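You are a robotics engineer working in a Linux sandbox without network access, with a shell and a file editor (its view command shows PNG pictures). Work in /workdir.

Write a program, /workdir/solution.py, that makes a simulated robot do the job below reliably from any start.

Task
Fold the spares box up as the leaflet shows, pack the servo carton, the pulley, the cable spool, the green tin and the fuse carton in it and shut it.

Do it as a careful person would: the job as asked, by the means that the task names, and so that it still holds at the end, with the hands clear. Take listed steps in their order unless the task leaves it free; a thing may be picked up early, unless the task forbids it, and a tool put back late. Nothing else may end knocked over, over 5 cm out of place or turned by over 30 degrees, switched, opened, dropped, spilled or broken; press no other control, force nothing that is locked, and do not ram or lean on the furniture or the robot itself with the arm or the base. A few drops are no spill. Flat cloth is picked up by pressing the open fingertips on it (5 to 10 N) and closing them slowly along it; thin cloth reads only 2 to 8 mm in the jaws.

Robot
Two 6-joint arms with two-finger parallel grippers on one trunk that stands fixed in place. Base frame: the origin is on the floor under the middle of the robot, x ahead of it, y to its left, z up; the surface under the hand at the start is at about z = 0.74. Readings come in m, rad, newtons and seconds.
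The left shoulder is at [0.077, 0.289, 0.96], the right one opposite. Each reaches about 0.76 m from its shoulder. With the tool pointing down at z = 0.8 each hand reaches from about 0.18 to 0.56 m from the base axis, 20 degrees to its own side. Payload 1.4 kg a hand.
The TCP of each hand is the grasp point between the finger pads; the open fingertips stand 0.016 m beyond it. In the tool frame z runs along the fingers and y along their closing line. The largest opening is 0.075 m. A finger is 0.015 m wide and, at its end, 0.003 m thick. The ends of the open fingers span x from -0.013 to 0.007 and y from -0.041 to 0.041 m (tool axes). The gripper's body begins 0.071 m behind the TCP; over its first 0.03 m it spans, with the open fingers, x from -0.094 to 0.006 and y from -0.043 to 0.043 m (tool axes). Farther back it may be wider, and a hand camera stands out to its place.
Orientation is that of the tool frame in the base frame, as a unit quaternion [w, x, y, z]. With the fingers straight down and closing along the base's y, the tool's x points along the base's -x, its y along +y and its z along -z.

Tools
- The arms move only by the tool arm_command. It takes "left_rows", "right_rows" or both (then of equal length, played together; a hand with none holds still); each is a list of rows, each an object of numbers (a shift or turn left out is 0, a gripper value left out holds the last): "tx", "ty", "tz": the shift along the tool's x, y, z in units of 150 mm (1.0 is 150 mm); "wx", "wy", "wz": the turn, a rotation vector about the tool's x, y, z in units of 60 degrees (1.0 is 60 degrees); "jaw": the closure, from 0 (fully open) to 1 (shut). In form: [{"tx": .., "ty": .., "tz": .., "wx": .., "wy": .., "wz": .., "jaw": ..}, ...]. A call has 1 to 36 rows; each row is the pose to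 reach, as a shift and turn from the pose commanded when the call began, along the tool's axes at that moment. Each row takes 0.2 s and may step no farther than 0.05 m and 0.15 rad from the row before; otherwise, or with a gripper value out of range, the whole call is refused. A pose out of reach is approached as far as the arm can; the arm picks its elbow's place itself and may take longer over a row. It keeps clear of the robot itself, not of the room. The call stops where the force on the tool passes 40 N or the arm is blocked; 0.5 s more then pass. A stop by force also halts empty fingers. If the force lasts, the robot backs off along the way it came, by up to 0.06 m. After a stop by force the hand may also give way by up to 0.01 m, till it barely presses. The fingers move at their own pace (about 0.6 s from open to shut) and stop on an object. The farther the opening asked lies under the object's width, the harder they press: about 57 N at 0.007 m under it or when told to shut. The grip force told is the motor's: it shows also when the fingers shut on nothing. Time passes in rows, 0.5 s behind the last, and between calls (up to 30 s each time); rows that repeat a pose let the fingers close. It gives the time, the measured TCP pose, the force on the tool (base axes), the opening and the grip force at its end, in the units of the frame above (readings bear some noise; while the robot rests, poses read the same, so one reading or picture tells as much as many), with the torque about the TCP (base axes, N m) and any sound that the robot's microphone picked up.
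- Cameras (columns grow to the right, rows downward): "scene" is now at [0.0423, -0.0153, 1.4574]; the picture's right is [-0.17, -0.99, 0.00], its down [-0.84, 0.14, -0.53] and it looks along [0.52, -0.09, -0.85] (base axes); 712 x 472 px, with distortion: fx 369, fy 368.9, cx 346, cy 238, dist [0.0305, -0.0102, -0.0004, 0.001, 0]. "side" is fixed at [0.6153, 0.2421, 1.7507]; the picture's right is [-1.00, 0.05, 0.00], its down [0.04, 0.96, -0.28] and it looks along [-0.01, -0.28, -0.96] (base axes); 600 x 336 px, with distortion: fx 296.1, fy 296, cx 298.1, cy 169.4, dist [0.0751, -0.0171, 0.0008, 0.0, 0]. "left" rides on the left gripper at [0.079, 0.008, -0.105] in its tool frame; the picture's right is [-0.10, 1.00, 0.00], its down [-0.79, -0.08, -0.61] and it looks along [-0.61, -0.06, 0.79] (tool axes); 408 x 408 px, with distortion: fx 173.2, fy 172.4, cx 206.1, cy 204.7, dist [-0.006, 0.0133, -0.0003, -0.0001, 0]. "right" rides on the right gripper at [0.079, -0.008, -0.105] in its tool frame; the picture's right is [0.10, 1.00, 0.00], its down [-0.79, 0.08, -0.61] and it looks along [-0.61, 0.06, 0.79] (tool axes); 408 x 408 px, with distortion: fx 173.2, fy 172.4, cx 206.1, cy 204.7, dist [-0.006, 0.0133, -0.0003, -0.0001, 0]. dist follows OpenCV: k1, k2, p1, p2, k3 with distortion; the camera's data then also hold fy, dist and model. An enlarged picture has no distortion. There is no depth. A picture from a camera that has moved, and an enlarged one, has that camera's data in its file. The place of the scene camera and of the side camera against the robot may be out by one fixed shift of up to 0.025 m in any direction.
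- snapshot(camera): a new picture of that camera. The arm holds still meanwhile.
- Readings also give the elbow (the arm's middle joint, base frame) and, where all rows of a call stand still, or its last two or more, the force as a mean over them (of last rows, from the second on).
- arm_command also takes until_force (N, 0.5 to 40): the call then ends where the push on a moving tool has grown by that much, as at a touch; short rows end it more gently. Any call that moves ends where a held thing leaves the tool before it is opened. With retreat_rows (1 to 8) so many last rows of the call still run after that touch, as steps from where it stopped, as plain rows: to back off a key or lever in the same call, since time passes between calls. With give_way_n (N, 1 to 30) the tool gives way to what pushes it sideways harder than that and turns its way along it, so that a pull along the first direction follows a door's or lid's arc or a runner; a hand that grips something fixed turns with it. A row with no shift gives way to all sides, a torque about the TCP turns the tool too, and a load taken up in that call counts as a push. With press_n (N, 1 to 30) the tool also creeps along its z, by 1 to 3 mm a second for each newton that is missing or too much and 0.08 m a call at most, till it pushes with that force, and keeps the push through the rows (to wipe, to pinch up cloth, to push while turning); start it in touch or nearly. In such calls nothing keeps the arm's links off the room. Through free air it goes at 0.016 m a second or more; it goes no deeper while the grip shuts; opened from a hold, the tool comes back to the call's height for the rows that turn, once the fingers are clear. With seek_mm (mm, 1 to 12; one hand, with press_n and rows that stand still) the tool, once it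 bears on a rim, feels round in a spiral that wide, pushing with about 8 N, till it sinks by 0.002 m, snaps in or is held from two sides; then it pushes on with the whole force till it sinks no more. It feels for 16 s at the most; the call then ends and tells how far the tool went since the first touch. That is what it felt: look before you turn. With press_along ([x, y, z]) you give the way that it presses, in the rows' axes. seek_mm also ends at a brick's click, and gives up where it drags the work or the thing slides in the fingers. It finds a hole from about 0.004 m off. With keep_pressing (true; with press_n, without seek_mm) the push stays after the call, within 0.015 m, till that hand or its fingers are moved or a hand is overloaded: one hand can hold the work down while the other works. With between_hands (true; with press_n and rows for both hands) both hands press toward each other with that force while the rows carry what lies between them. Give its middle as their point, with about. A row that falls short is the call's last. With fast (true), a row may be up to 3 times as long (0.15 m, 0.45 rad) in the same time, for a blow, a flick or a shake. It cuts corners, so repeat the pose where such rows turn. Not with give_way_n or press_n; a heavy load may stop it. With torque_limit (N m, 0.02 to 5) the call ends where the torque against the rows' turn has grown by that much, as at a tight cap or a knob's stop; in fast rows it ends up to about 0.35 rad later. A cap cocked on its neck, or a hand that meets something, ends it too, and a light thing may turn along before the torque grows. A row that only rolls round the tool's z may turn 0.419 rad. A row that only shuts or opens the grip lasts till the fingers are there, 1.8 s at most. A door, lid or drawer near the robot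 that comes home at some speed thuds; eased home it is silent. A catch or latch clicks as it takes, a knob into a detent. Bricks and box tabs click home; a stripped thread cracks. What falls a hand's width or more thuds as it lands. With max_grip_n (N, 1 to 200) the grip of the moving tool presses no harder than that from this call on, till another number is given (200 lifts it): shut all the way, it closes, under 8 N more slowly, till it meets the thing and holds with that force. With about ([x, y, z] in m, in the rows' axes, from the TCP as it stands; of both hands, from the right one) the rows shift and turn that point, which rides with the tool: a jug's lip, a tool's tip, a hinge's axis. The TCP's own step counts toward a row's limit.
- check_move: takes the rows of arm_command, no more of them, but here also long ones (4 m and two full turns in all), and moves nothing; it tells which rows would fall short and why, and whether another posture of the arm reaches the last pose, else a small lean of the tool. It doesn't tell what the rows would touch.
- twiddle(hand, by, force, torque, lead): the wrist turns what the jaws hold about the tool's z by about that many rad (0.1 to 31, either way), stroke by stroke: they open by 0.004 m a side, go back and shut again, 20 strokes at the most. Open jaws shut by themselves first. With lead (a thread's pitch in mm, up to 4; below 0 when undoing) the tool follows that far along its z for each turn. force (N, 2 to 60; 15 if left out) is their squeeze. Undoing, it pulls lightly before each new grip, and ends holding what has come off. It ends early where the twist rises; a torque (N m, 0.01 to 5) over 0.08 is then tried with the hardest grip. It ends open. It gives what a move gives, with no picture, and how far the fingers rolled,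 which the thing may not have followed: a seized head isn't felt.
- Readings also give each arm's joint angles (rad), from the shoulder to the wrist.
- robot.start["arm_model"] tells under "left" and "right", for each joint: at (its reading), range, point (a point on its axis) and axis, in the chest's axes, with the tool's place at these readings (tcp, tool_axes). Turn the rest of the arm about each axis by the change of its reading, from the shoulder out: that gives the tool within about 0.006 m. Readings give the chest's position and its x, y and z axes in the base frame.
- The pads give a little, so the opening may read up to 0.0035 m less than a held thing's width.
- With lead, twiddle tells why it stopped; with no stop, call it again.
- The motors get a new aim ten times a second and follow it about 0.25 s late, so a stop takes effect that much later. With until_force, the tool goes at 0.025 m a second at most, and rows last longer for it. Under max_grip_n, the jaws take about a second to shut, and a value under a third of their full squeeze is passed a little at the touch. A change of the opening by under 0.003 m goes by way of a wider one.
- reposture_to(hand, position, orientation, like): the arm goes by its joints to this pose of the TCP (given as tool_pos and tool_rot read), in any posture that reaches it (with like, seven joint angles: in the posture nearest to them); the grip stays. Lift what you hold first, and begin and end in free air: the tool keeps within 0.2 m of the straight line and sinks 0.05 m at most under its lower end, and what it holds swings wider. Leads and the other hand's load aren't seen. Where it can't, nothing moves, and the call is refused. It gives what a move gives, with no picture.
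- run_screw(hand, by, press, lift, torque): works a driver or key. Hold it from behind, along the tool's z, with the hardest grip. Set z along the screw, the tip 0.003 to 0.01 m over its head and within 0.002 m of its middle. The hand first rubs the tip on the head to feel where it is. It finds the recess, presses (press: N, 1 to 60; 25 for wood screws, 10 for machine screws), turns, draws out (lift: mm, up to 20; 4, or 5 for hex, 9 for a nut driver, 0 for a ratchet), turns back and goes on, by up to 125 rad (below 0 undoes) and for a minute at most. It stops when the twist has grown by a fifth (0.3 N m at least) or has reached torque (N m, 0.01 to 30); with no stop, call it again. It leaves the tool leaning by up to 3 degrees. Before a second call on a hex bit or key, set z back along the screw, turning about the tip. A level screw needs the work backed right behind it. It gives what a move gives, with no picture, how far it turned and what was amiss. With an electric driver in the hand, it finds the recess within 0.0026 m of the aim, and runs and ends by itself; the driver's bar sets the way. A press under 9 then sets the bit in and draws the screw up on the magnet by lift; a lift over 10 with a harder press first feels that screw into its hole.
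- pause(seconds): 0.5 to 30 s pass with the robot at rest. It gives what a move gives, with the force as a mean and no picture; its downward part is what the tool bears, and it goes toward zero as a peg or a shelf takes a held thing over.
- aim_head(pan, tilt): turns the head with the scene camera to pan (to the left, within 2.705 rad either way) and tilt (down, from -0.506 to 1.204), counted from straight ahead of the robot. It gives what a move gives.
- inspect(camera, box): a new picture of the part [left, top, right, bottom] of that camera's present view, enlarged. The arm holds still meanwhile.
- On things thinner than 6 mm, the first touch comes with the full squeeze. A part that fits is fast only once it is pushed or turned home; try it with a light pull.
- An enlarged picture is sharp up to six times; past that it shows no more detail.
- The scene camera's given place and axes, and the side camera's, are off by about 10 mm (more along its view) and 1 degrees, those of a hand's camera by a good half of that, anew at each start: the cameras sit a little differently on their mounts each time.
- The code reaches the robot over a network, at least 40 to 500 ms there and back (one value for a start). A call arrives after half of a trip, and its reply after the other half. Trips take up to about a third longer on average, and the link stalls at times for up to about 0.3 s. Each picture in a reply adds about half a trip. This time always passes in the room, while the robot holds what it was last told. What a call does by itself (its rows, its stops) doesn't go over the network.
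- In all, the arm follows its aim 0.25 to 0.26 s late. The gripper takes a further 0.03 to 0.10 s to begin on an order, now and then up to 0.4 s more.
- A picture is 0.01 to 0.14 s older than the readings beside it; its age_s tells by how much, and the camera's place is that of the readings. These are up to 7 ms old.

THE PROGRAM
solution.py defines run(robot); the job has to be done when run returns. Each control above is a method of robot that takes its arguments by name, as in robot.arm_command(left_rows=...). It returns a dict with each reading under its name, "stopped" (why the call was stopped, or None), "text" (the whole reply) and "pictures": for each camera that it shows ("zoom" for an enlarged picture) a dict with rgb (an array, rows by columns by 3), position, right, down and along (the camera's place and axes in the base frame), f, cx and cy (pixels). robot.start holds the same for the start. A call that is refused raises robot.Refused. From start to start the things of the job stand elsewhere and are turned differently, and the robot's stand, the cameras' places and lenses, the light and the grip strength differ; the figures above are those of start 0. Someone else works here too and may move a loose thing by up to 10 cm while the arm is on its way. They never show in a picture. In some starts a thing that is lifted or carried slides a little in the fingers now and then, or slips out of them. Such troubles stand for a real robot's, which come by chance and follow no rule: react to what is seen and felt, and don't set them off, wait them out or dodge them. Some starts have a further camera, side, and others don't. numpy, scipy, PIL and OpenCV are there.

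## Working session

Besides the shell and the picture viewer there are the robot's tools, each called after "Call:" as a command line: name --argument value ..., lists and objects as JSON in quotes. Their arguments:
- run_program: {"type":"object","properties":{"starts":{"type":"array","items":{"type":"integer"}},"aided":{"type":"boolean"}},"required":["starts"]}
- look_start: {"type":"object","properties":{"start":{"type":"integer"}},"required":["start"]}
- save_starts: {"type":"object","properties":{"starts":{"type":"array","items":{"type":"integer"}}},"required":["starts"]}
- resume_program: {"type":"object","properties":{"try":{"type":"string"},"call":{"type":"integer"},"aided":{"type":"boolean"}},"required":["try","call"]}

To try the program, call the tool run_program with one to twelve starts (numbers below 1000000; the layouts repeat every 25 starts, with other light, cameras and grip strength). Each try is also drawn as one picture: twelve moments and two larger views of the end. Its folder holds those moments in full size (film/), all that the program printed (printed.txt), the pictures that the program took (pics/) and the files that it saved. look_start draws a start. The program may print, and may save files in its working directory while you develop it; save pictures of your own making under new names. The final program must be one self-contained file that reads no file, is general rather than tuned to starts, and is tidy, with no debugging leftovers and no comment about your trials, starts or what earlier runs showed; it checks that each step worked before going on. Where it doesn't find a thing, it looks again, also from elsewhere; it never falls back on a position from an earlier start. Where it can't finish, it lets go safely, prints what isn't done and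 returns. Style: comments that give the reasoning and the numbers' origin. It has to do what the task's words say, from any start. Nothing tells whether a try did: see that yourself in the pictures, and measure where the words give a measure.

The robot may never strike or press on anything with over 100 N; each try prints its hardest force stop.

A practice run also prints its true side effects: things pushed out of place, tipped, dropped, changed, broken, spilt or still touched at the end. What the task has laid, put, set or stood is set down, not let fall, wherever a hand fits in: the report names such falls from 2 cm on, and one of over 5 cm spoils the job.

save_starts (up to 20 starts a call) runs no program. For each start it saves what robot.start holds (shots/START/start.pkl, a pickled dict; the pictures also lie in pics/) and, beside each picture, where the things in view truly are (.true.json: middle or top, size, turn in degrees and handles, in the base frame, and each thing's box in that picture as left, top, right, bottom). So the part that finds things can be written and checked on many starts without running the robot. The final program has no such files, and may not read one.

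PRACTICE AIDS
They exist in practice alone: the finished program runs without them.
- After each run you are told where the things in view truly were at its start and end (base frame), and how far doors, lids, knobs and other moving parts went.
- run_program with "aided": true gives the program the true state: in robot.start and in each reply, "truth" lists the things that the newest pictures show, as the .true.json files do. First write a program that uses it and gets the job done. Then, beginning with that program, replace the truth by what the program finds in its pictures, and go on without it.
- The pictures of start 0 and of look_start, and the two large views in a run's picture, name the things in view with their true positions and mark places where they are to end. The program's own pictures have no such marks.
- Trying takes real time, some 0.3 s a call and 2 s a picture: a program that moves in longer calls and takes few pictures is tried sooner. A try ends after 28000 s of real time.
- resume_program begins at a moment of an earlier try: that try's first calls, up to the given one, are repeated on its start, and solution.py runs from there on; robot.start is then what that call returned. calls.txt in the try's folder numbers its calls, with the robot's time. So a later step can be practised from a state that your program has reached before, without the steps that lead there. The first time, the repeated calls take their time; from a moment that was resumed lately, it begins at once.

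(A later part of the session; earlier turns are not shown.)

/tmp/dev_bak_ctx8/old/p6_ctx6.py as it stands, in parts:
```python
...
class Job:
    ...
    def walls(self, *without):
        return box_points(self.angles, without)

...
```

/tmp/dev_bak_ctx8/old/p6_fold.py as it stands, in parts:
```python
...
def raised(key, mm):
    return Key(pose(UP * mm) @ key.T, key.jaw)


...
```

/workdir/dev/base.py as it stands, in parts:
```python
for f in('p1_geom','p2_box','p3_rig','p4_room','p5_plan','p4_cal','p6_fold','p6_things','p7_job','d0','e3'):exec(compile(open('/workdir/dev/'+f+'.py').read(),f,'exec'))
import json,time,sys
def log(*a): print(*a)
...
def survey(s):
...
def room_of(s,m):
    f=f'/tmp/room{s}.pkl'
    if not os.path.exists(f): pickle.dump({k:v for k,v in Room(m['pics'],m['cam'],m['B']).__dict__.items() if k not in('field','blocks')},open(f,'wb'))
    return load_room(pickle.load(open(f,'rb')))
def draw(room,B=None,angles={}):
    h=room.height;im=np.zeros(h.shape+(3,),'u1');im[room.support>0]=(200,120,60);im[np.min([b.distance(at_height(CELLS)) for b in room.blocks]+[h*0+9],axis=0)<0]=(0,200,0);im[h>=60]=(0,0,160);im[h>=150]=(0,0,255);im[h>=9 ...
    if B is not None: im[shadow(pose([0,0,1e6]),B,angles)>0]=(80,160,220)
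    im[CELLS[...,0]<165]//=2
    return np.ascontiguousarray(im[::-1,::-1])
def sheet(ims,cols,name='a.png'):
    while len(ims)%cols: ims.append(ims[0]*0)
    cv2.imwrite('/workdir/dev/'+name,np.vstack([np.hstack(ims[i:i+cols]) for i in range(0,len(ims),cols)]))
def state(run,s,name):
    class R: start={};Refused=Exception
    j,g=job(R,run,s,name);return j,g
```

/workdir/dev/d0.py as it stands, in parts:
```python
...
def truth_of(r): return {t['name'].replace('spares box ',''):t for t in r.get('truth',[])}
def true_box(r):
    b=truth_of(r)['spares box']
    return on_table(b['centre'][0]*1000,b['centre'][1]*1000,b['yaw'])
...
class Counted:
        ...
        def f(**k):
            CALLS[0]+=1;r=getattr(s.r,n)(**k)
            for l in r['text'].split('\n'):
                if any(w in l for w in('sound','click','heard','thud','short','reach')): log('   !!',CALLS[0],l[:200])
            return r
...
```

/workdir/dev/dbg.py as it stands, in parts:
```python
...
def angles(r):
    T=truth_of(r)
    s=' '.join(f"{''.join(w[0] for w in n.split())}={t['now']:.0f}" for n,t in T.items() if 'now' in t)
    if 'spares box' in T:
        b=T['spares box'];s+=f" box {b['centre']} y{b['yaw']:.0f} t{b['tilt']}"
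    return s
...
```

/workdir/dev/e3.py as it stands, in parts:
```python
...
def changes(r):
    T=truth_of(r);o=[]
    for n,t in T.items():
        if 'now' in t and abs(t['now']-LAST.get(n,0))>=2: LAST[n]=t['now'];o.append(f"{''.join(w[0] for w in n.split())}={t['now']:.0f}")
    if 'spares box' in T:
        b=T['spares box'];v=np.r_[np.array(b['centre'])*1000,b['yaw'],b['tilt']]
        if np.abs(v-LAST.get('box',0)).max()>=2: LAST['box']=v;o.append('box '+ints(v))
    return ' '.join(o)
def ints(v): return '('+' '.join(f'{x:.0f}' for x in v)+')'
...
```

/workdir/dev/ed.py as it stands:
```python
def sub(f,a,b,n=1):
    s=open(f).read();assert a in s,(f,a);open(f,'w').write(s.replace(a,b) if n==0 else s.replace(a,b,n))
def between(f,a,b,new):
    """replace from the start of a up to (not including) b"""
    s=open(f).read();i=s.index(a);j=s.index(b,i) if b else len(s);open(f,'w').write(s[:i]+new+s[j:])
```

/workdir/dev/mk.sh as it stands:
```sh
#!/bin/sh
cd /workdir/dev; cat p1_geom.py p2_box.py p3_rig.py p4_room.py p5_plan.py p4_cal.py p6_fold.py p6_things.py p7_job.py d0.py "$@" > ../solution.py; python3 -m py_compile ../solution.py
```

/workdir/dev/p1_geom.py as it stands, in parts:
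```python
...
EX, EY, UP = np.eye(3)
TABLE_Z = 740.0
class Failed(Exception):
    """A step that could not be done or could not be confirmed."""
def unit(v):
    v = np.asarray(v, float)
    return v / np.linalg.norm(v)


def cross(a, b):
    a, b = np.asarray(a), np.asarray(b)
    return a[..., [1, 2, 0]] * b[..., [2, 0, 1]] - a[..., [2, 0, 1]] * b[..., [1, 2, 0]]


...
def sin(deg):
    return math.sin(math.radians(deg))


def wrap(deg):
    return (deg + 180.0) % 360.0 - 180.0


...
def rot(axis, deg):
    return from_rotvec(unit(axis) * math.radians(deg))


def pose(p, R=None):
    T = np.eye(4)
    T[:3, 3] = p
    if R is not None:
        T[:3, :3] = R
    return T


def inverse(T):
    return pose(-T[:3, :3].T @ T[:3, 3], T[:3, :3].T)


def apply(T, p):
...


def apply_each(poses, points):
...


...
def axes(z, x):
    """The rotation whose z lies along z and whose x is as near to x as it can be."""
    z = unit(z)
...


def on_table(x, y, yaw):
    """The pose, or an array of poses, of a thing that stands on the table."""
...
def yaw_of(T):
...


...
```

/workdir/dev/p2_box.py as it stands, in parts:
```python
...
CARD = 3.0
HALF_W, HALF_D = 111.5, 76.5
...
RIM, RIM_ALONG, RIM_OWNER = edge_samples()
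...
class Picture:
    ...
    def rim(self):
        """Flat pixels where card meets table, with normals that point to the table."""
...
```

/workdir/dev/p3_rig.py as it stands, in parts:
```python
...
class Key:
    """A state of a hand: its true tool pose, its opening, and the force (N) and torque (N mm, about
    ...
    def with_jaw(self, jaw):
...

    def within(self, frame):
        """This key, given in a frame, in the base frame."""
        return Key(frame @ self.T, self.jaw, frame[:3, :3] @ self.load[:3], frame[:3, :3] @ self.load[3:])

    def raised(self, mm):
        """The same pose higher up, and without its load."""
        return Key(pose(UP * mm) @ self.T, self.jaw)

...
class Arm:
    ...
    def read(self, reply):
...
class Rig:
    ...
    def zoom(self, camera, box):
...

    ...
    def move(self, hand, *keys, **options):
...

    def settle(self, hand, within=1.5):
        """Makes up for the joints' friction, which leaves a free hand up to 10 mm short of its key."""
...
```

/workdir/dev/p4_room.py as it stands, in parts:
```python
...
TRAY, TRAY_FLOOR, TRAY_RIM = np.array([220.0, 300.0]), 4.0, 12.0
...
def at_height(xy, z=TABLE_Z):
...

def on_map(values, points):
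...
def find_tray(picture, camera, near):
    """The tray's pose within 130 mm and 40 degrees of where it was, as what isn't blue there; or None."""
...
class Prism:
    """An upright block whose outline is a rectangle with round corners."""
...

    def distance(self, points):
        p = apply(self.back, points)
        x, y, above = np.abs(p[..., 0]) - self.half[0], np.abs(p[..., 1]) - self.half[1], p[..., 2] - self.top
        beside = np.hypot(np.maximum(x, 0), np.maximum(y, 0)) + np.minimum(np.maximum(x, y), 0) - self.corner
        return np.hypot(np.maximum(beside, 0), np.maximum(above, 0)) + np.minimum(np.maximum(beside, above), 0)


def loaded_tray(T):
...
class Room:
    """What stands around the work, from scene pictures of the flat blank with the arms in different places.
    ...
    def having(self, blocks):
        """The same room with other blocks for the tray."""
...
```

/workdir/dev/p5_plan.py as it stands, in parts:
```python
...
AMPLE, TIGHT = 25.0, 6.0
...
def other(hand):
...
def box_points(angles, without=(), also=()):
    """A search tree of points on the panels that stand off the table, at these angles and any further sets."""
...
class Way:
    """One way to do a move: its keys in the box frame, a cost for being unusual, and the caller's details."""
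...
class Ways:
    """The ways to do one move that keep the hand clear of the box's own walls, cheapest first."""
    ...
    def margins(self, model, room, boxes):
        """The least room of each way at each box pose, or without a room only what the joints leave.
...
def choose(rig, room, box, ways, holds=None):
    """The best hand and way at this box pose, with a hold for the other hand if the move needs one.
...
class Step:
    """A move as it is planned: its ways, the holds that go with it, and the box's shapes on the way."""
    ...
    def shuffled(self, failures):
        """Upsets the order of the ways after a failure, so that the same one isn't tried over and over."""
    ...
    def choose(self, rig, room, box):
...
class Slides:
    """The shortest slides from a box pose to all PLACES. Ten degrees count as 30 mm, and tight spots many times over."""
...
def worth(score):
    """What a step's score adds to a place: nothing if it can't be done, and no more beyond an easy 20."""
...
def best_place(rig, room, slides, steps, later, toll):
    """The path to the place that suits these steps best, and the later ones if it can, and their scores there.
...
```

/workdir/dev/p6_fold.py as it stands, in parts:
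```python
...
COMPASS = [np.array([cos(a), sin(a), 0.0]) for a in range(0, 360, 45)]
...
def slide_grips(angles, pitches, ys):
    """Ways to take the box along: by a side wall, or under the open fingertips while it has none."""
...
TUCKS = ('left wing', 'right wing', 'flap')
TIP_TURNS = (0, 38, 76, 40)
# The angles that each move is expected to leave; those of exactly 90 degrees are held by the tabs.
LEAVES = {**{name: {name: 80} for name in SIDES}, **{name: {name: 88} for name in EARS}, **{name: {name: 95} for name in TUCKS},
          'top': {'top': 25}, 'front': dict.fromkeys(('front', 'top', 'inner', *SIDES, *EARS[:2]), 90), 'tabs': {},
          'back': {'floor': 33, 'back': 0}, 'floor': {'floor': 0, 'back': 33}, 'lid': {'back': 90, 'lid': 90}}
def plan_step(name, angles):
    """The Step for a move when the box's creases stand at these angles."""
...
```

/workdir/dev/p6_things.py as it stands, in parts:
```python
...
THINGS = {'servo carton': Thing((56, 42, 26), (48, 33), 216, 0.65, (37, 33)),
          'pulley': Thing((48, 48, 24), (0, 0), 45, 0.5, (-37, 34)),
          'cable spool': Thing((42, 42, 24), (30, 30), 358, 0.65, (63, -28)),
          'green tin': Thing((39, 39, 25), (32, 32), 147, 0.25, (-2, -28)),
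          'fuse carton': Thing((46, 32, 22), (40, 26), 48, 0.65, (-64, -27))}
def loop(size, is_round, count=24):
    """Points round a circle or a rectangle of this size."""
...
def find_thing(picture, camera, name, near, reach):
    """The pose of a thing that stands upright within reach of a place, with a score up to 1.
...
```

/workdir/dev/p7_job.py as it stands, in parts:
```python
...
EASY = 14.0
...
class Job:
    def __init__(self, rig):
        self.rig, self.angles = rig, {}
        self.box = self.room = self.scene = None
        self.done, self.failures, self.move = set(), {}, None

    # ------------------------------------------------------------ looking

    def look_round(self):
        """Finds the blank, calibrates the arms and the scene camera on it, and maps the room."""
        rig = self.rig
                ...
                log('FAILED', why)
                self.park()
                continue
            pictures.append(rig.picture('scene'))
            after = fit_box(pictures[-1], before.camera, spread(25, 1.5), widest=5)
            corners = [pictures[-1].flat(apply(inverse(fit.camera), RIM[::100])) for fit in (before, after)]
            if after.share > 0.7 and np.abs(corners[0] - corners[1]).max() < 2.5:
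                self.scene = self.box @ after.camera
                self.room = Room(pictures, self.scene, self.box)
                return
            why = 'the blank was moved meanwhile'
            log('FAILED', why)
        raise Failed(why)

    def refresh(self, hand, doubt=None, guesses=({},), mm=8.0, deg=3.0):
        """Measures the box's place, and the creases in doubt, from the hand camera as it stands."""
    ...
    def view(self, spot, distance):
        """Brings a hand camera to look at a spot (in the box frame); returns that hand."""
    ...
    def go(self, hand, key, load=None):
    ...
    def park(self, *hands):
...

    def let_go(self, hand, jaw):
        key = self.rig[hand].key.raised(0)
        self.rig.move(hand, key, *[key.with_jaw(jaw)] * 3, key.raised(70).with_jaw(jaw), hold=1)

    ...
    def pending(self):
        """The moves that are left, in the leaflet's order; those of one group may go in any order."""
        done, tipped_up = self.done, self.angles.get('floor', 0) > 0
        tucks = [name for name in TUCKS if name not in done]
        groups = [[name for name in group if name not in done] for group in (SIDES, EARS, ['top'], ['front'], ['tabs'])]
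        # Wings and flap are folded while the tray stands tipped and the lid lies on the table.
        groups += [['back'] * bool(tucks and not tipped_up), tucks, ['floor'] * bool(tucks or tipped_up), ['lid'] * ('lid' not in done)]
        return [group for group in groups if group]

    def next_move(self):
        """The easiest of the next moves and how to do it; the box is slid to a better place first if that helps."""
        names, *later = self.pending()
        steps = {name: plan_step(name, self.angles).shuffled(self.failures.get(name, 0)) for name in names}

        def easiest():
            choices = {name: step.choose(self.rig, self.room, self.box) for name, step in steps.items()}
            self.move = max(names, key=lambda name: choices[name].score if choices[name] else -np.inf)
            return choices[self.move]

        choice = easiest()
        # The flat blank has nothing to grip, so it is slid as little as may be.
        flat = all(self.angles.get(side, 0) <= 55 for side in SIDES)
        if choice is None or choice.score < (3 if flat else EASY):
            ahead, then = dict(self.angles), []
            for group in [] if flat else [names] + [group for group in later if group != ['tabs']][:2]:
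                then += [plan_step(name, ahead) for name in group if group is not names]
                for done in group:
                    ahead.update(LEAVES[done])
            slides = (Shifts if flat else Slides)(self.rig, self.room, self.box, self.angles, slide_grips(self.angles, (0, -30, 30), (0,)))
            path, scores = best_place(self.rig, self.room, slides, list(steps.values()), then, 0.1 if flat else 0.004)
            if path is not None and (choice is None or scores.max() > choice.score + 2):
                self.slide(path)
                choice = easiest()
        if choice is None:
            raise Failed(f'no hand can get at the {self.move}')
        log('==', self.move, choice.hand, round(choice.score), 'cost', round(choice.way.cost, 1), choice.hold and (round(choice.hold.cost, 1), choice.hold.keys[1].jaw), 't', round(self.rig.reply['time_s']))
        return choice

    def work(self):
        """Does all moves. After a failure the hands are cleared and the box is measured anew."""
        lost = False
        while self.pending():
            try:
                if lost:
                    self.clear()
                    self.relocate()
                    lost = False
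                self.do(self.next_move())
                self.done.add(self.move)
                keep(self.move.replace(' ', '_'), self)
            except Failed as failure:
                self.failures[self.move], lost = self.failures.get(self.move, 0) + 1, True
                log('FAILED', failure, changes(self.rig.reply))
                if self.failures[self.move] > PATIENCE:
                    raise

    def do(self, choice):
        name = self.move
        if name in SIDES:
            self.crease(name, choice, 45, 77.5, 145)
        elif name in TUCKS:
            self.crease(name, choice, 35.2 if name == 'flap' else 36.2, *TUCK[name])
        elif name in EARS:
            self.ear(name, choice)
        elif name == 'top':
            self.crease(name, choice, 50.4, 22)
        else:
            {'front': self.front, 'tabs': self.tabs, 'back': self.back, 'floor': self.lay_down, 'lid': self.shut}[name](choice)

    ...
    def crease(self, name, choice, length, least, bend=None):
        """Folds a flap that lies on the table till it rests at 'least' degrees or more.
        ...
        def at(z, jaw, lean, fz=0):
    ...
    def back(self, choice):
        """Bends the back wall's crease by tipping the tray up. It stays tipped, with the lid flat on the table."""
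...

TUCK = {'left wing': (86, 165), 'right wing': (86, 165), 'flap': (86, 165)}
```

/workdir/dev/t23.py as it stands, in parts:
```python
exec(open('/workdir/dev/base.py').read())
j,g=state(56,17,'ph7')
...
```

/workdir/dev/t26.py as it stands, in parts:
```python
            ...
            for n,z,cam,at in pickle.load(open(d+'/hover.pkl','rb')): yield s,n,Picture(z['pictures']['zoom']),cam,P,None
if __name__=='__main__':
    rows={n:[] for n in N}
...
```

```bash
cd /workdir/dev; cat >> p6_things.py <<'E'


# The fingers' outer faces over their first 56 mm, and the walls that they have to pass.
FINGERS = np.array([[5 - part * (10 + 0.85 * d), s * (3 + 0.3 * d), -d] for d in np.arange(0, 57, 4.0) for part in (0, 0.5, 1) for s in (1, -1)])
WALLS = [Prism(pose([x, y, 0]), size, 46) for x, y, size in ((-HALF_W, 0, (4, 150)), (HALF_W, 0, (4, 150)), (0, -73, (225, 10)),
                                                             (-85, 71, (54, 6)), (85, 71, (54, 6)))]
# How high a thing is lifted off the tray and held over the box, to pass the other things and the walls.
LIFT, OVER = 42.0, 58.0


def finger_room(T, jaw, prisms):
    points = apply(T, FINGERS + np.sign(FINGERS[:, 1:2]) * EY * jaw / 2)
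    return min((prism.distance(points).min() for prism in prisms), default=AMPLE)


def grasp(turn, pitch, floor):
    """The tool pose, in a thing's frame, that has the pads' middle on its axis and the tips just off the floor."""
    R = rot(UP, turn) @ rot(EY, pitch) @ axes(-UP, EX)
    return pose([*(R @ [3, 0, 10])[:2], floor + 3.5 + 5 * abs(sin(pitch))], R)


def grasps(name, floor=TRAY_FLOOR, T=np.eye(4), prisms=()):
    """Ways to pick up a thing that stands at T. Their kind, the pitch and the width gripped, has to be kept till it is set down."""
    thing = THINGS[name]
    for turn, pitch in itertools.product(range(0, 360, 20 if thing.round else 90), (0, 15, -15, 25, -25, 34, 42)):
        G, width = grasp(turn, pitch, floor), thing.size[int(turn % 180 == 0)]
        room, jaw = max((min(finger_room(T @ G, jaw, prisms), 10) - (75 - jaw) / 8, jaw) for jaw in (75, width + 14))
        if room > 0:
            key = Key(G, jaw)
            yield Way([key.raised(60), key], 0.003 * pitch ** 2 + 10 - room + 2 * (width > thing.size[1]), kind=(pitch, width))


def drops(name, kinds, packed):
    """Ways to set a thing down in the box; kinds maps each kind of grasp to the hands that can pick it up so.

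    It goes to its own place, unless another thing has come to lie there.
    """
    thing = THINGS[name]
    there = WALLS + [THINGS[n].prism(T) for n, T in packed.items()]
    to_come = [t.prism(pose([*t.cell, 0], rot(UP, 90))) for n, t in THINGS.items() if n != name and n not in packed]
    outline_ = at_height(loop(thing.size[:2] + 4 * (not thing.round), thing.round), 10)
    for cells in ([thing.cell], list(itertools.product(range(-75, 76, 25), (-30, 3, 36)))):
        ways = []
        for cell, turn, ((pitch, width), hands) in itertools.product(cells, range(0, 360, 15), kinds.items()):
            T = pose([*cell, 0], rot(UP, turn + 90 * (width > thing.size[1])))
            key, edge = Key(pose([*cell, 0]) @ grasp(turn, pitch, CARD), width + 10), apply(T, outline_)
            room = min(finger_room(key.T, key.jaw, there), *(prism.distance(edge).min() for prism in there))
            if room > 2:
                spare = min((prism.distance(edge).min() for prism in to_come), default=AMPLE)
                cost = 0.003 * pitch ** 2 + 1.5 * max(0, 8 - room) + 0.5 * np.clip(8 - spare, 0, 12)
                ways.append(Way([key.raised(OVER), key], cost, hands, kind=(pitch, width), place=T))
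        if ways:
            break
    return ways


def rim_grips(shift, prisms):
    """Ways to draw the tray along by its rim, in its own frame. A pull through its middle doesn't turn it."""
    across = int(np.argmax(np.abs(shift[:2]) / TRAY))
    spot, end = shift[:2] * (TRAY[across] / 2 - 2.5) / abs(shift[across]), TRAY[1 - across] / 2 - 30
    for along, flip, pitch in itertools.product(np.linspace(-end, end, 9), (0, 180), (0, -15, 15, -28, 28)):
        point = np.where(np.arange(2) == across, spot, along)
        lever = abs(cross(unit(shift), at_height(point, 0))[2])
        G = pose([*point, TRAY_FLOOR + 1 + 5 * abs(sin(pitch))], rot(UP, flip + 90 * (1 - across)) @ rot(EY, pitch) @ axes(-UP, EX))
        room = finger_room(G, 32, prisms)
        if lever < 60 and room > 3:
            keys = [Key(pose(shift * part) @ G, 32) for part in (0, 0.5, 1)]
            yield Way([keys[0].raised(60), *keys, keys[2].raised(60)], 0.1 * abs(pitch) + lever / 12 + max(0, 10 - room))


def pulls(rig, room, tray, things):
    """Shifts of the tray that bring all these things (name -> pose) within reach, the best first; with their worth."""
    shifts = np.array([np.zeros(3)] + [mm * rot(UP, a) @ EX for mm in range(30, 241, 30) for a in range(0, 360, 15)])
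    moves = np.array([pose(shift) for shift in shifts])
    ease = np.full(len(shifts), 14.0)
    for name, T in things.items():
        ways, rides = Ways(grasps(name), box_points({})), loaded_tray(tray).distance(T[:3, 3]) < 0
        places = moves @ T if rides else np.broadcast_to(T, moves.shape)
        ease = np.minimum(ease, np.max([ways.scores(arm.model, room.having([]), places) for arm in rig.arms.values()], axis=0))
    edges = apply_each(moves @ tray, at_height(loop(TRAY, False), 6))
    fits = (room.having([]).distance(edges).min(1) > 0) & (on_map(room.support, (moves @ tray)[:, :3, 3]) > 70)
    fits[0] = True
    # Moving the tray at all takes time and may go wrong, so it has to gain something.
    value = np.where(fits, ease - np.linalg.norm(shifts, axis=1) / 25 - 3 * shifts.any(1), -np.inf)
    return [shifts[i] for i in np.argsort(-value) if np.isfinite(value[i])]
E
cat > p8_pack.py <<'E'

    # ------------------------------------------------------------ packing

    def spy(self, hand, names, near, reach):
        """Looks for things in the hand camera's free view; returns those that it finds."""
        camera, picture = self.rig[hand].camera, self.rig.zoom(hand, FREE_VIEW)
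        found = {}
        for name in names:
            T, score = find_thing(picture, camera, name, near, reach)
            log('   spy', name, ints([*T[:2, 3], yaw_of(T)]), round(score, 2))
            if score > 0.55:
                # On the bare table it stands lower than the plane that it was matched on.
                top = TABLE_Z + THINGS[name].size[2]
                T[:2, 3] += (T - camera)[:2, 3] * (TRAY_FLOOR - self.floor_under(T)) / (camera[2, 3] - top)
                found[name] = T
        return found, picture

    def in_box(self, T):
        return bool((np.abs(apply(inverse(self.box), T[:3, 3])[:2]) < (HALF_W, HALF_D)).all())

    def floor_under(self, T):
        on_tray = self.tray is not None and loaded_tray(self.tray).distance(T[:3, 3]) < 0
        return TRAY_FLOOR if on_tray else CARD if self.in_box(T) else 0.0

    def find_things(self):
        """Finds the tray and all that isn't packed yet: on the tray, where it was last, and then all around."""
        missing = [name for name in THINGS if name not in self.packed]
        tray = on_table(550, 100, 0) if self.tray is None else self.tray
        spots = [tray[:3, 3], *(self.things[name][:3, 3] for name in missing if name in self.things and not self.floor_under(self.things[name])),
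                 *apply(tray, [[0, 90, 0], [0, -90, 0]]), self.box[:3, 3], (tray + self.box)[:3, 3] / 2,
                 *(tray[:3, 3] + 190 * direction for direction in COMPASS[::2]), *(self.box[:3, 3] + 190 * direction for direction in COMPASS[::2])]
        for k, spot in enumerate(spots):
            try:
                hand = self.view(apply(inverse(self.box), spot), 260 if k else 340)
            except Failed:
                continue
            if not k:
                self.measure_tray(hand, tray)
            found = self.spy(hand, missing, spot, 250)[0]
            self.things.update(found)
            missing = [name for name in missing if name not in found]
            if not missing:
                return
        raise Failed(f'the {missing[0]} cannot be found')

    def measure_tray(self, hand, near):
        tray = find_tray(self.rig.picture(hand), self.rig[hand].camera, near)
        log('   tray', tray is not None and ints([*tray[:2, 3], yaw_of(tray)]))
        if tray is not None:
            self.tray = tray
            self.room = self.room.having([loaded_tray(tray), *self.track])
        return tray is not None

    def surroundings(self, but=None):
        """What the fingers have to miss near a thing: the other things, the tray's rim and the box's walls."""
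        prisms = [THINGS[name].prism(self.box @ self.packed[name] if name in self.packed else T) for name, T in self.things.items() if name != but]
        for k, sign in itertools.product((0, 1), (1, -1)) if self.tray is not None and but else ():
            prisms.append(Prism(self.tray @ pose(sign * np.eye(3)[k] * (TRAY[k] / 2 - 3)), np.where(np.arange(2) == k, 6, TRAY), TRAY_RIM))
        return prisms + [wall.within(self.box) for wall in WALLS]

    def box_seen_from(self, T):
        return cKDTree(apply(inverse(T) @ self.box, box_points(self.angles).data))

    def picks(self, name, shift=None):
        """The best way for each hand and kind of grasp, as (hand, kind) -> (score, way); or after a shift of the tray."""
        T = self.things[name]
        if shift is None:
            ways = Ways(grasps(name, self.floor_under(T), T, self.surroundings(name)), self.box_seen_from(T))
        else:
            ways, T = Ways(grasps(name), box_points({})), pose(shift * (self.floor_under(T) == TRAY_FLOOR)) @ T
        found = {}
        for hand, arm in self.rig.arms.items():
            for way, margin in zip(ways.ways, ways.margins(arm.model, self.room.having([]), T[None])[0]):
                if margin >= TIGHT and margin - way.cost > found.get((hand, way.kind), [-np.inf])[0]:
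                    found[hand, way.kind] = margin - way.cost, way
        return found

    def packing(self, name, shift=None):
        """The Step for setting a thing down in the box, from a grasp that is nearly as easy as the best."""
        picks, kinds = self.picks(name, shift), {}
        enough = min(10, max((score for score, _ in picks.values()), default=0) - 3)
        for (hand, kind), (score, _) in picks.items():
            if score >= enough:
                kinds.setdefault(kind, []).append(hand)
        return Step(Ways(drops(name, kinds, self.packed), box_points(self.angles)), None, self.angles)

    def tray_grip(self, shift, walls):
        turned = self.tray[:3, :3].T @ shift
        things = [THINGS[name].prism(inverse(self.tray) @ T) for name, T in self.things.items() if name not in self.packed]
        return choose(self.rig, self.room.having([]), self.tray, Ways(rim_grips(turned, things), walls))

    def get_ready(self):
        """Finds the things, slides the box to where they can all go in, and draws the tray nearer if some are out of reach."""
        self.find_things()
        self.home = self.tray if self.home is None else self.home
        for name, T in self.things.items():
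            # What has fallen into the box is left there if the fingers cannot get at it.
            if name not in self.packed and self.in_box(T) and not self.picks(name):
                self.packed[name] = inverse(self.box) @ T
                self.done.add(name)
        loose = {name: T for name, T in self.things.items() if name not in self.packed}
        if not loose or (self.packed and all(self.packing(name).choose(self.rig, self.room, self.box) for name in loose)):
            return
        slides = Slides(self.rig, self.room, self.box, self.angles, slide_grips(self.angles, (0, -30, 30), (0,)))
        lid, tried, best = plan_step('lid', self.angles), [], None
        for shift in [np.zeros(3)] if self.tray is None else pulls(self.rig, self.room, self.tray, loose):
            if any(np.linalg.norm(shift - before) < 55 for before in tried):
                continue
            track = []
            if shift.any():
                grip = self.tray_grip(shift, box_points({}))
                if grip is None:
                    continue
                # The box has to keep off the tray's whole track and that of the hand on its rim.
                track = [loaded_tray(pose(shift * part) @ self.tray) for part in (0, 0.5, 1)]
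                track += [Prism(self.tray @ pose(key.T[:3, 3] * [1, 1, 0]), (70, 70), 30, 35) for key in grip.way.keys[1:4]]
            path, scores = best_place(self.rig, self.room.having(self.room.blocks + track), slides,
                                      [self.packing(name, shift) for name in loose], [lid], 0.004)
            log('pull', ints(shift), ints(scores))
            tried.append(shift)
            if scores.min() > (best[0] + 2 if best else -np.inf):
                best = scores.min(), shift, path, track
            if len(tried) == 5 or (best and best[0] > 8):
                break
        if best is None:
            raise Failed('the things and the box cannot be brought within reach of one hand')
        _, shift, path, track = best
        self.slide(path)
        self.track += track
        if shift.any():
            self.draw_tray(shift)
            self.find_things()

    def draw_tray(self, shift):
        rig, choice = self.rig, self.tray_grip(shift, self.box_seen_from(self.tray))
        if choice is None:
            raise Failed('no hand can get at the tray')
        hand, keys = choice.hand, [key.within(self.tray) for key in choice.way.keys]
        log('== draw', hand, round(choice.score), ints(shift))
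        self.park(other(hand))
        self.go(hand, keys[0])
        rig.move(hand, keys[1].raised(16), hold=1)
        rig.settle(hand)
        rig.move(hand, keys[1], step=6, hold=1)
        rig.settle(hand)
        rig.grip(hand, 0, 6, max_grip_n=40)
        T(self, hand, 'rim')
        if not 1 < rig[hand].width < 12:
            raise Failed("the fingers missed the tray's rim")
        start = rig[hand].at
        stopped = rig.move(hand, *[key.with_jaw(0) for key in keys[2:4]], step=12, hold=1)
        if not stopped:
            rig.settle(hand, 4)
        T(self, hand, 'drawn')
        moved = pose((rig[hand].at - start)[:3, 3] * [1, 1, 0])
        self.things.update({name: moved @ T_ for name, T_ in self.things.items() if self.floor_under(T_) == TRAY_FLOOR})
        self.tray = moved @ self.tray
        self.room = self.room.having([loaded_tray(self.tray), *self.track])
        rig[hand].trim = np.zeros(6)
        rig.move(hand, Key(rig[hand].at))
        self.let_go(hand, 32)
        if stopped:
            raise Failed('the tray would not slide')

    def put_back_tray(self):
        for _ in range(3):
            if not self.track:
                return
            seen = self.measure_tray(self.view(apply(inverse(self.box), self.tray[:3, 3]), 340), self.tray)
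            shift = (self.home - self.tray)[:3, 3]
            if seen and np.linalg.norm(shift) < 18:
                self.track, self.room = [], self.room.having([loaded_tray(self.tray)])
                return
            self.draw_tray(shift)
        raise Failed('the tray is not back in its place')

    def pick(self, name, hand, kind):
        """Comes over a thing, follows it if it has been moved, and lifts it. Returns the grasp's key in the base frame."""
        rig, arm = self.rig, self.rig[hand]
        self.park(other(hand))
        for _ in range(4):
            before = self.things[name]
            way = self.picks(name).get((hand, kind), [0, None])[1]
            if way is None:
                raise Failed(f'the {name} is out of reach')
            self.go(hand, way.keys[0].within(before))
            seen = self.spy(hand, [name], before[:3, 3], 130)[0].get(name)
            if seen is None:
                raise Failed(f'the {name} is not where it was')
            turn = wrap(2 * (yaw_of(seen) - yaw_of(before))) / 2
            self.things[name] = on_table(*seen[:2, 3], yaw_of(before) + turn)
            if np.linalg.norm((seen - before)[:2, 3]) < 14 and abs(turn) < 10:
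                break
        else:
            raise Failed(f'the {name} does not stay put')
        key = way.keys[1].within(self.things[name])
        rig.move(hand, key.raised(32), hold=1)
        rig.settle(hand)
        rig.move(hand, key, step=10, hold=1)
        if arm.lag > 12:
            raise Failed(f'the fingers met something beside the {name}')
        rig.settle(hand)
        T(self, hand, 'at ' + name)
        # The heaviest thing needs about 2 N; 25 N is ample and doesn't crush a carton.
        rig.grip(hand, 0, 6, max_grip_n=25)
        T(self, hand, 'gripped')
        if abs(arm.width + 1.5 - kind[1]) > 5:
            raise Failed(f'the fingers missed the {name}')
        return key

    def set_down(self, hand, key, width):
        """Lowers the held thing to a key and 3 mm on, so that it stands before the fingers open."""
        rig, arm = self.rig, self.rig[hand]
        rig.move(hand, key.raised(46).with_jaw(0), hold=1)
        rig.settle(hand)
        rig.move(hand, key.raised(-3).with_jaw(0), step=8, hold=1)
        T(self, hand, 'down')
        if abs(arm.width + 1.5 - width) > 6 or arm.at[2, 3] > key.T[2, 3] + 11:
            return False
        rig.grip(hand, key.jaw, 3, max_grip_n=200)
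        rig.move(hand, key, key.raised(OVER), step=12, hold=1)
        return True

    def pack(self, name, choice):
        rig, hand, arm, way, thing = self.rig, choice.hand, self.rig[choice.hand], choice.way, THINGS[name]
        key, width = self.pick(name, hand, way.kind), way.kind[1]
        load = apply(inverse(key.T) @ self.things[name], at_height(loop(thing.size[:2], thing.round, 8), self.floor_under(self.things[name])))
        try:
            rig.move(hand, key.raised(OVER if self.in_box(key.T) else LIFT).with_jaw(0), step=12, hold=1)
            T(self, hand, 'lifted')
            for _ in range(3):
                planned = self.box
                if arm.width < width - 8:
                    break
                self.go(hand, way.keys[0].within(planned).with_jaw(0), load)
                self.refresh(hand)
                if np.linalg.norm(apply(self.box, RIM[::100]) - apply(planned, RIM[::100]), axis=1).max() > 25:
                    continue
                if self.set_down(hand, way.keys[1].within(self.box), width):
                    self.packed[name] = way.place
                    T(self, hand, 'packed ' + where(self, name))
                    return
                rig.move(hand, way.keys[0].within(self.box).with_jaw(0), step=12, hold=1)
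            raise Failed(f'the {name} could not be set down in the box')
        except Failed:
            if arm.width < 15:
                self.things[name] = on_table(*arm.at[:2, 3], 0)
                raise Failed(f'the {name} slipped out of the fingers') from None
            self.go(hand, key.raised(OVER).with_jaw(0), load)
            self.set_down(hand, key, arm.width + 1.5)
            raise
E
cat > /tmp/x.py <<'E'
import sys;sys.path.insert(0,'/workdir/dev')
from ed import *
sub('p4_room.py','''    def distance(self, points):
        p = apply(self.back''','''    def within(self, frame):
        prism = copy.copy(self)
        prism.back = self.back @ inverse(frame)
        return prism

    def distance(self, points):
        p = apply(self.back''')
sub('p6_things.py',"# How high a thing","# The part of a hand camera's picture that the fingers leave free.\nFREE_VIEW = [70, 0, 342, 272]\n# How high a thing")
sub('p6_things.py',"the best first; with their worth.","the best first.")
sub('p7_job.py',"""        self.done, self.failures, self.move = set(), {}, None
""","""        self.done, self.failures, self.move = set(), {}, None
        # Where the things were last seen, and where those that are packed stand in the box.
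        self.things, self.packed = {}, {}
        # The tray's pose now and before it was drawn nearer, and the room kept free for its way back.
        self.tray, self.home, self.track = None, None, []
""")
sub('p7_job.py',"""                self.room = Room(pictures, self.scene, self.box)
                return""","""                self.room = Room(pictures, self.scene, self.box)
                self.tray = self.room.tray
                return""")
sub('p7_job.py',"""['floor'] * bool(tucks or tipped_up), ['lid'] * ('lid' not in done)]
""","""['floor'] * bool(tucks or tipped_up)]
        groups += [[name for name in group if name not in done] for group in (['things'], THINGS, ['tray'], ['lid'])]
""")
between('p7_job.py',"        steps = {name: plan_step(name, self.angles)","        def easiest","""        steps = {name: self.packing(name) if name in THINGS else plan_step(name, self.angles) for name in names}
        for name, step in steps.items():
            step.shuffled(self.failures.get(name, 0))

""")
sub('p7_job.py',"""        if choice is None or choice.score < (3 if flat else EASY):""","""        if choice is None or choice.score < (3 if flat or self.move in THINGS else EASY):""")
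between('p7_job.py',"            for group in [] if flat else [names]","            slides = (Shifts","""            for group in [] if flat else [names] + [group for group in later if group[0] in LEAVES and group != ['tabs']][:2]:
                then += [plan_step(name, ahead) for name in group if group is not names]
                for done in group:
                    ahead.update(LEAVES.get(done, {}))
""")
sub('p7_job.py',"""                self.do(self.next_move())
""","""                self.move = self.pending()[0][0]
                if self.move in ('things', 'tray'):
                    {'things': self.get_ready, 'tray': self.put_back_tray}[self.move]()
                else:
                    self.do(self.next_move())
""")
sub('p7_job.py',"""                log('FAILED', failure, changes(self.rig.reply))
""","""                if self.move in THINGS:
                    self.done.discard('things')
                log('FAILED', failure, changes(self.rig.reply))
""")
sub('p7_job.py',"""        elif name == 'top':
            self.crease(name, choice, 50.4, 22)""","""        elif name in THINGS:
            self.pack(name, choice)
        elif name == 'top':
            self.crease(name, choice, 50.4, 22)""")
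s=open('p7_job.py').read();i=s.index("\n\nTUCK = {");open('p7_job.py','w').write(s[:i])
sub('p6_fold.py',"TIP_TURNS =","TUCK = {'left wing': (86, 165), 'right wing': (86, 165), 'flap': (86, 165)}\nTIP_TURNS =")
sub('mk.sh','p7_job.py','p7_job.py p8_pack.py')
sub('base.py',"""'p6_things','p7_job','d0','e3'):exec(compile(open('/workdir/dev/'+f+'.py').read(),f,'exec'))""","""'p6_things','p7_job+p8_pack','d0','e3'):exec(compile(''.join(open('/workdir/dev/'+n+'.py').read() for n in f.split('+')),f,'exec'))""")
open('e3.py','a').write('''def where(j,name):
    t=truth_of(j.rig.reply)
    if name not in t or 'spares box' not in t: return '?'
    p=apply(inverse(true_box(j.rig.reply)),np.array(t[name]['centre'])*1000);return name+ints([*p,wrap(t[name]['yaw']-t['spares box']['yaw']),t[name].get('tilt',0)])
''')
E
python3 /tmp/x.py; tail -3 p7_job.py; cat > t29.py <<'E'
# offline: get_ready planning on every layout that has a room
exec(open('/workdir/dev/base.py').read())
class Done(Exception): pass
def setup(s):
    if survey(s): g,m=survey(s);R=room_of(s,m);B=m['B']
    else: j,g=state(56 if s!=6 else 54,s,'cal');R=j.room;B=j.box
    j=Job(g);j.room=R;j.box=B;j.tray=R.tray
    t={}
    for cam in ('scene','side','left','right'):
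        try: t.update(things(s,cam))
        except Exception: pass
    off=B@inverse(true_box({'truth':list(t.values())}))
    j.things={n:off@on_table(*np.array(t[n]['centre'][:2])*1000,t[n]['yaw']) for n in THINGS}
    for k in LEAVES:
        if k!='lid': j.angles.update(LEAVES[k])
    return j,g
if __name__=='__main__':
  ims=[]
  for s in map(int,sys.argv[1:]):
    j,g=setup(s);t0=time.time();print('--',s)
    j.find_things=lambda:None
    def slide(path): j.box=path[-1]
    def draw_tray(shift):
        c=j.tray_grip(shift,j.box_seen_from(j.tray));print('draw',c and (c.hand,round(c.score)))
        j.things={n:pose(shift)@T_ for n,T_ in j.things.items()};j.tray=pose(shift)@j.tray;j.room=j.room.having([loaded_tray(j.tray),*j.track])
    j.slide=slide;j.draw_tray=draw_tray
    try:
        j.get_ready();o=[]
        while len(j.packed)<5:
            cs={n:j.packing(n).choose(g,j.room,j.box) for n in THINGS if n not in j.packed}
            n=max(cs,key=lambda n:cs[n].score if cs[n] else -99);c=cs[n]
            if c is None: o.append(n+' NONE');break
            j.packed[n]=c.way.place;o.append(f"{n[:2]} {c.hand[0]}{c.score:.0f} p{c.way.kind[0]} g{j.picks(n)[c.hand,c.way.kind][0]:.0f}")
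        print(*o,sep=' | ')
        if j.track: c=j.tray_grip((j.home-j.tray)[:3,3],j.box_seen_from(j.tray));print('back',c and (c.hand,round(c.score)))
    except Failed as e: print('FAILED',e)
    print(round(time.time()-t0),'s')
    im=draw(j.room,j.box,j.angles)[40:,20:300].copy();cv2.putText(im,str(s),(5,20),0,0.7,(255,255,255),2);ims.append(im)
  sheet(ims,min(5,len(ims)),f'm{sys.argv[1]}.png')
E
python3 t29.py 0 9
```

```text
            peek(rig, hand)
            T(self, hand, 'left')
            rig.pause(5)
-- 0
FAILED the things and the box cannot be brought within reach of one hand
23 s
-- 9
place (400 20 -180) (24 23 21 24 23 20) evals 12 cost 379
pull (0 0 0) (24 23 21 24 23)
se l24 p0 g22 | gr l24 p0 g25 | pu l23 p15 g24 | fu l20 p34 g22 | ca l13 p0 g25
41 s
```

```bash
cd /workdir/dev; cat > t30.py <<'E'
__name__='x'
exec(open('/workdir/dev/t29.py').read())
j,g=setup(0)
print(j.tray[:2,3],yaw_of(j.tray),[ints(T_[:2,3]) for T_ in j.things.values()])
P=pulls(g,j.room,j.tray,j.things);print(len(P),[ints(p) for p in P[:12]])
for sh in P[:6]:
    turned=j.tray[:3,:3].T@sh
    W=Ways(rim_grips(turned,[THINGS[n].prism(inverse(j.tray)@T_) for n,T_ in j.things.items()]),box_points({}))
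    print(len(W.ways),[W.margins(a.model,None,j.tray[None]).max().round() for a in g.arms.values()],[W.margins(a.model,j.room.having([]),j.tray[None]).max().round() for a in g.arms.values()],ints(apply(j.tray,W.ways[0].keys[1].T[:3,3])))
E
python3 t30.py
```

```text
[715.  70.] 177.0 ['(752 -30)', '(652 -18)', '(762 70)', '(662 102)', '(759 163)']
27 ['(-150 0 0)', '(-145 -39 0)', '(-145 39 0)', '(-116 -31 0)', '(-174 47 0)', '(-180 0 0)', '(-174 -47 0)', '(-156 -90 0)', '(-127 -127 0)', '(-203 54 0)', '(-148 148 0)', '(-182 105 0)']
34 [np.float64(6.0), np.float64(-5.0)] [np.float64(6.0), np.float64(-5.0)] (608 76 745)
24 [np.float64(5.0), np.float64(5.0)] [np.float64(5.0), np.float64(5.0)] (606 46 745)
38 [np.float64(0.0), np.float64(3.0)] [np.float64(0.0), np.float64(3.0)] (608 76 745)
24 [np.float64(2.0), np.float64(1.0)] [np.float64(2.0), np.float64(1.0)] (606 46 745)
38 [np.float64(-2.0), np.float64(-3.0)] [np.float64(-2.0), np.float64(-3.0)] (608 76 745)
34 [np.float64(2.0), np.float64(6.0)] [np.float64(2.0), np.float64(6.0)] (608 76 745)
```

```bash
cd /workdir/dev; cat > /tmp/x.py <<'E'
import sys;sys.path.insert(0,'/workdir/dev')
from ed import *
between('p6_things.py',"def rim_grips(","def pulls(",'''def rim_grips(shift, prisms):
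    """Ways to draw the tray along by its rim, in its own frame. A pull through its middle doesn't turn it.

    Where the rim is far away, the hand has to lean outwards; the inner tip then comes down only as
    the fingers close, so it starts further in.
    """
    for turn, part in itertools.product(range(0, 360, 90), np.linspace(-1, 1, 9)):
        side, (length, depth) = rot(UP, turn), TRAY[::-1 if turn % 180 else 1]
        point = np.array([part * (length / 2 - 30), 2.5 - depth / 2, 0])
        lever = abs(cross(unit(shift), side @ point)[2])
        for flip, pitch, tilt in itertools.product((0, 180), (0, -15, 15, -28, 28), (0, 14, 27)) if lever < 130 else ():
            R = rot(EX, tilt) @ rot(UP, flip) @ rot(EY, pitch) @ axes(-UP, EX)
            G = pose([0, 0, 0], side) @ pose(point + [0, tilt / 7, TRAY_FLOOR + 1 + 5 * abs(sin(pitch))], R)
            room = finger_room(G, 30, prisms)
            if room > 3:
                keys = [Key(pose(shift * s) @ G, 30, -2 * UP) for s in (0, 0.5, 1)]
                yield Way([keys[0].raised(45), *keys, keys[2].raised(45)], 0.1 * abs(pitch) + 0.3 * tilt + lever / 12 + max(0, 10 - room))


''')
sub('p8_pack.py',"rig.move(hand, keys[1].raised(16), hold=1)","rig.move(hand, keys[1].raised(22), hold=1)")
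sub('p8_pack.py',"""        rig.move(hand, keys[1], step=6, hold=1)
        rig.settle(hand)
        rig.grip(hand, 0, 6, max_grip_n=40)""","""        rig.move(hand, keys[1].raised(0), keys[1], step=6, hold=1)
        rig.grip(hand, 0, 6, max_grip_n=200)""")
sub('p8_pack.py',"self.let_go(hand, 32)","self.let_go(hand, 30, 45)")
sub('p7_job.py',"def let_go(self, hand, jaw):","def let_go(self, hand, jaw, rise=70):")
sub('p7_job.py',"*[key.with_jaw(jaw)] * 3, key.raised(70).with_jaw(jaw), hold=1)","*[key.with_jaw(jaw)] * 3, key.raised(rise).with_jaw(jaw), hold=1)")
E
python3 /tmp/x.py; (python3 t29.py 0 3 6 7 10 | grep -v '^place' > /tmp/a.txt &  python3 t29.py 1 4 11 20 21| grep -v '^place' > /tmp/b.txt; wait); cat /tmp/a.txt /tmp/b.txt
```

```text
-- 0
pull (-150 0 0) (17 25 16 25 15)
draw None
gr l25 p0 g11 | fu l15 p25 g14 | ca l14 p34 g20 | servo carton NONE
back None
40 s
-- 3
pull (-116 -31 0) (15 24 16 25 21)
draw ('left', 21)
gr r25 p0 g23 | pu r24 p15 g13 | fu r21 p34 g18 | se r15 p42 g18 | ca r14 p34 g22
back ('left', 21)
39 s
-- 6
pull (-116 -31 0) (25 25 23 24 11)
draw ('right', 24)
se r25 p0 g23 | pu r24 p0 g25 | gr r23 p25 g23 | ca r9 p25 g23 | fu r3 p42 g18
back ('right', 25)
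39 s
-- 7
pull (-120 0 0) (22 15 16 22 21)
draw ('right', 21)
gr r22 p34 g22 | fu r19 p25 g20 | se l17 p42 g17 | ca r12 p34 g21 | pu l9 p42 g20
back ('right', 21)
39 s
-- 10
pull (-78 45 0) (22 20 22 23 24)
draw ('left', 14)
fu l24 p-15 g21 | ca l22 p-15 g24 | se l22 p34 g12 | gr l19 p25 g23 | pu l15 p42 g15
back ('left', 15)
45 s
-- 1
pull (-58 16 0) (16 23 16 24 22)
draw ('left', 17)
gr l24 p0 g25 | fu l18 p0 g12 | ca l5 p42 g20 | servo carton NONE
back ('left', 17)
41 s
-- 4
pull (-64 64 0) (20 20 15 0 20)
pull (-90 0 0) (23 22 23 9 21)
draw ('left', 15)
se l23 p25 g18 | fu r21 p34 g20 | pu l20 p34 g22 | ca r11 p34 g22 | gr r1 p42 g12
back ('left', 17)
47 s
-- 11
pull (-116 -31 0) (15 23 16 25 21)
draw ('right', 23)
gr r25 p0 g25 | pu r23 p25 g23 | fu r21 p34 g18 | se r15 p42 g12 | ca r12 p34 g22
back ('right', 23)
36 s
-- 20
pull (-104 60 0) (24 22 16 21 12)
draw ('left', 5)
se l24 p15 g16 | gr l21 p25 g23 | pu l17 p-15 g24 | ca l14 p34 g22 | fu l12 p42 g16
back ('left', 5)
38 s
-- 21
pull (-58 16 0) (22 15 16 22 21)
draw ('left', 24)
se l22 p34 g20 | gr r22 p34 g22 | fu r21 p34 g18 | ca r12 p34 g21 | pu l10 p42 g20
back ('left', 24)
40 s
```

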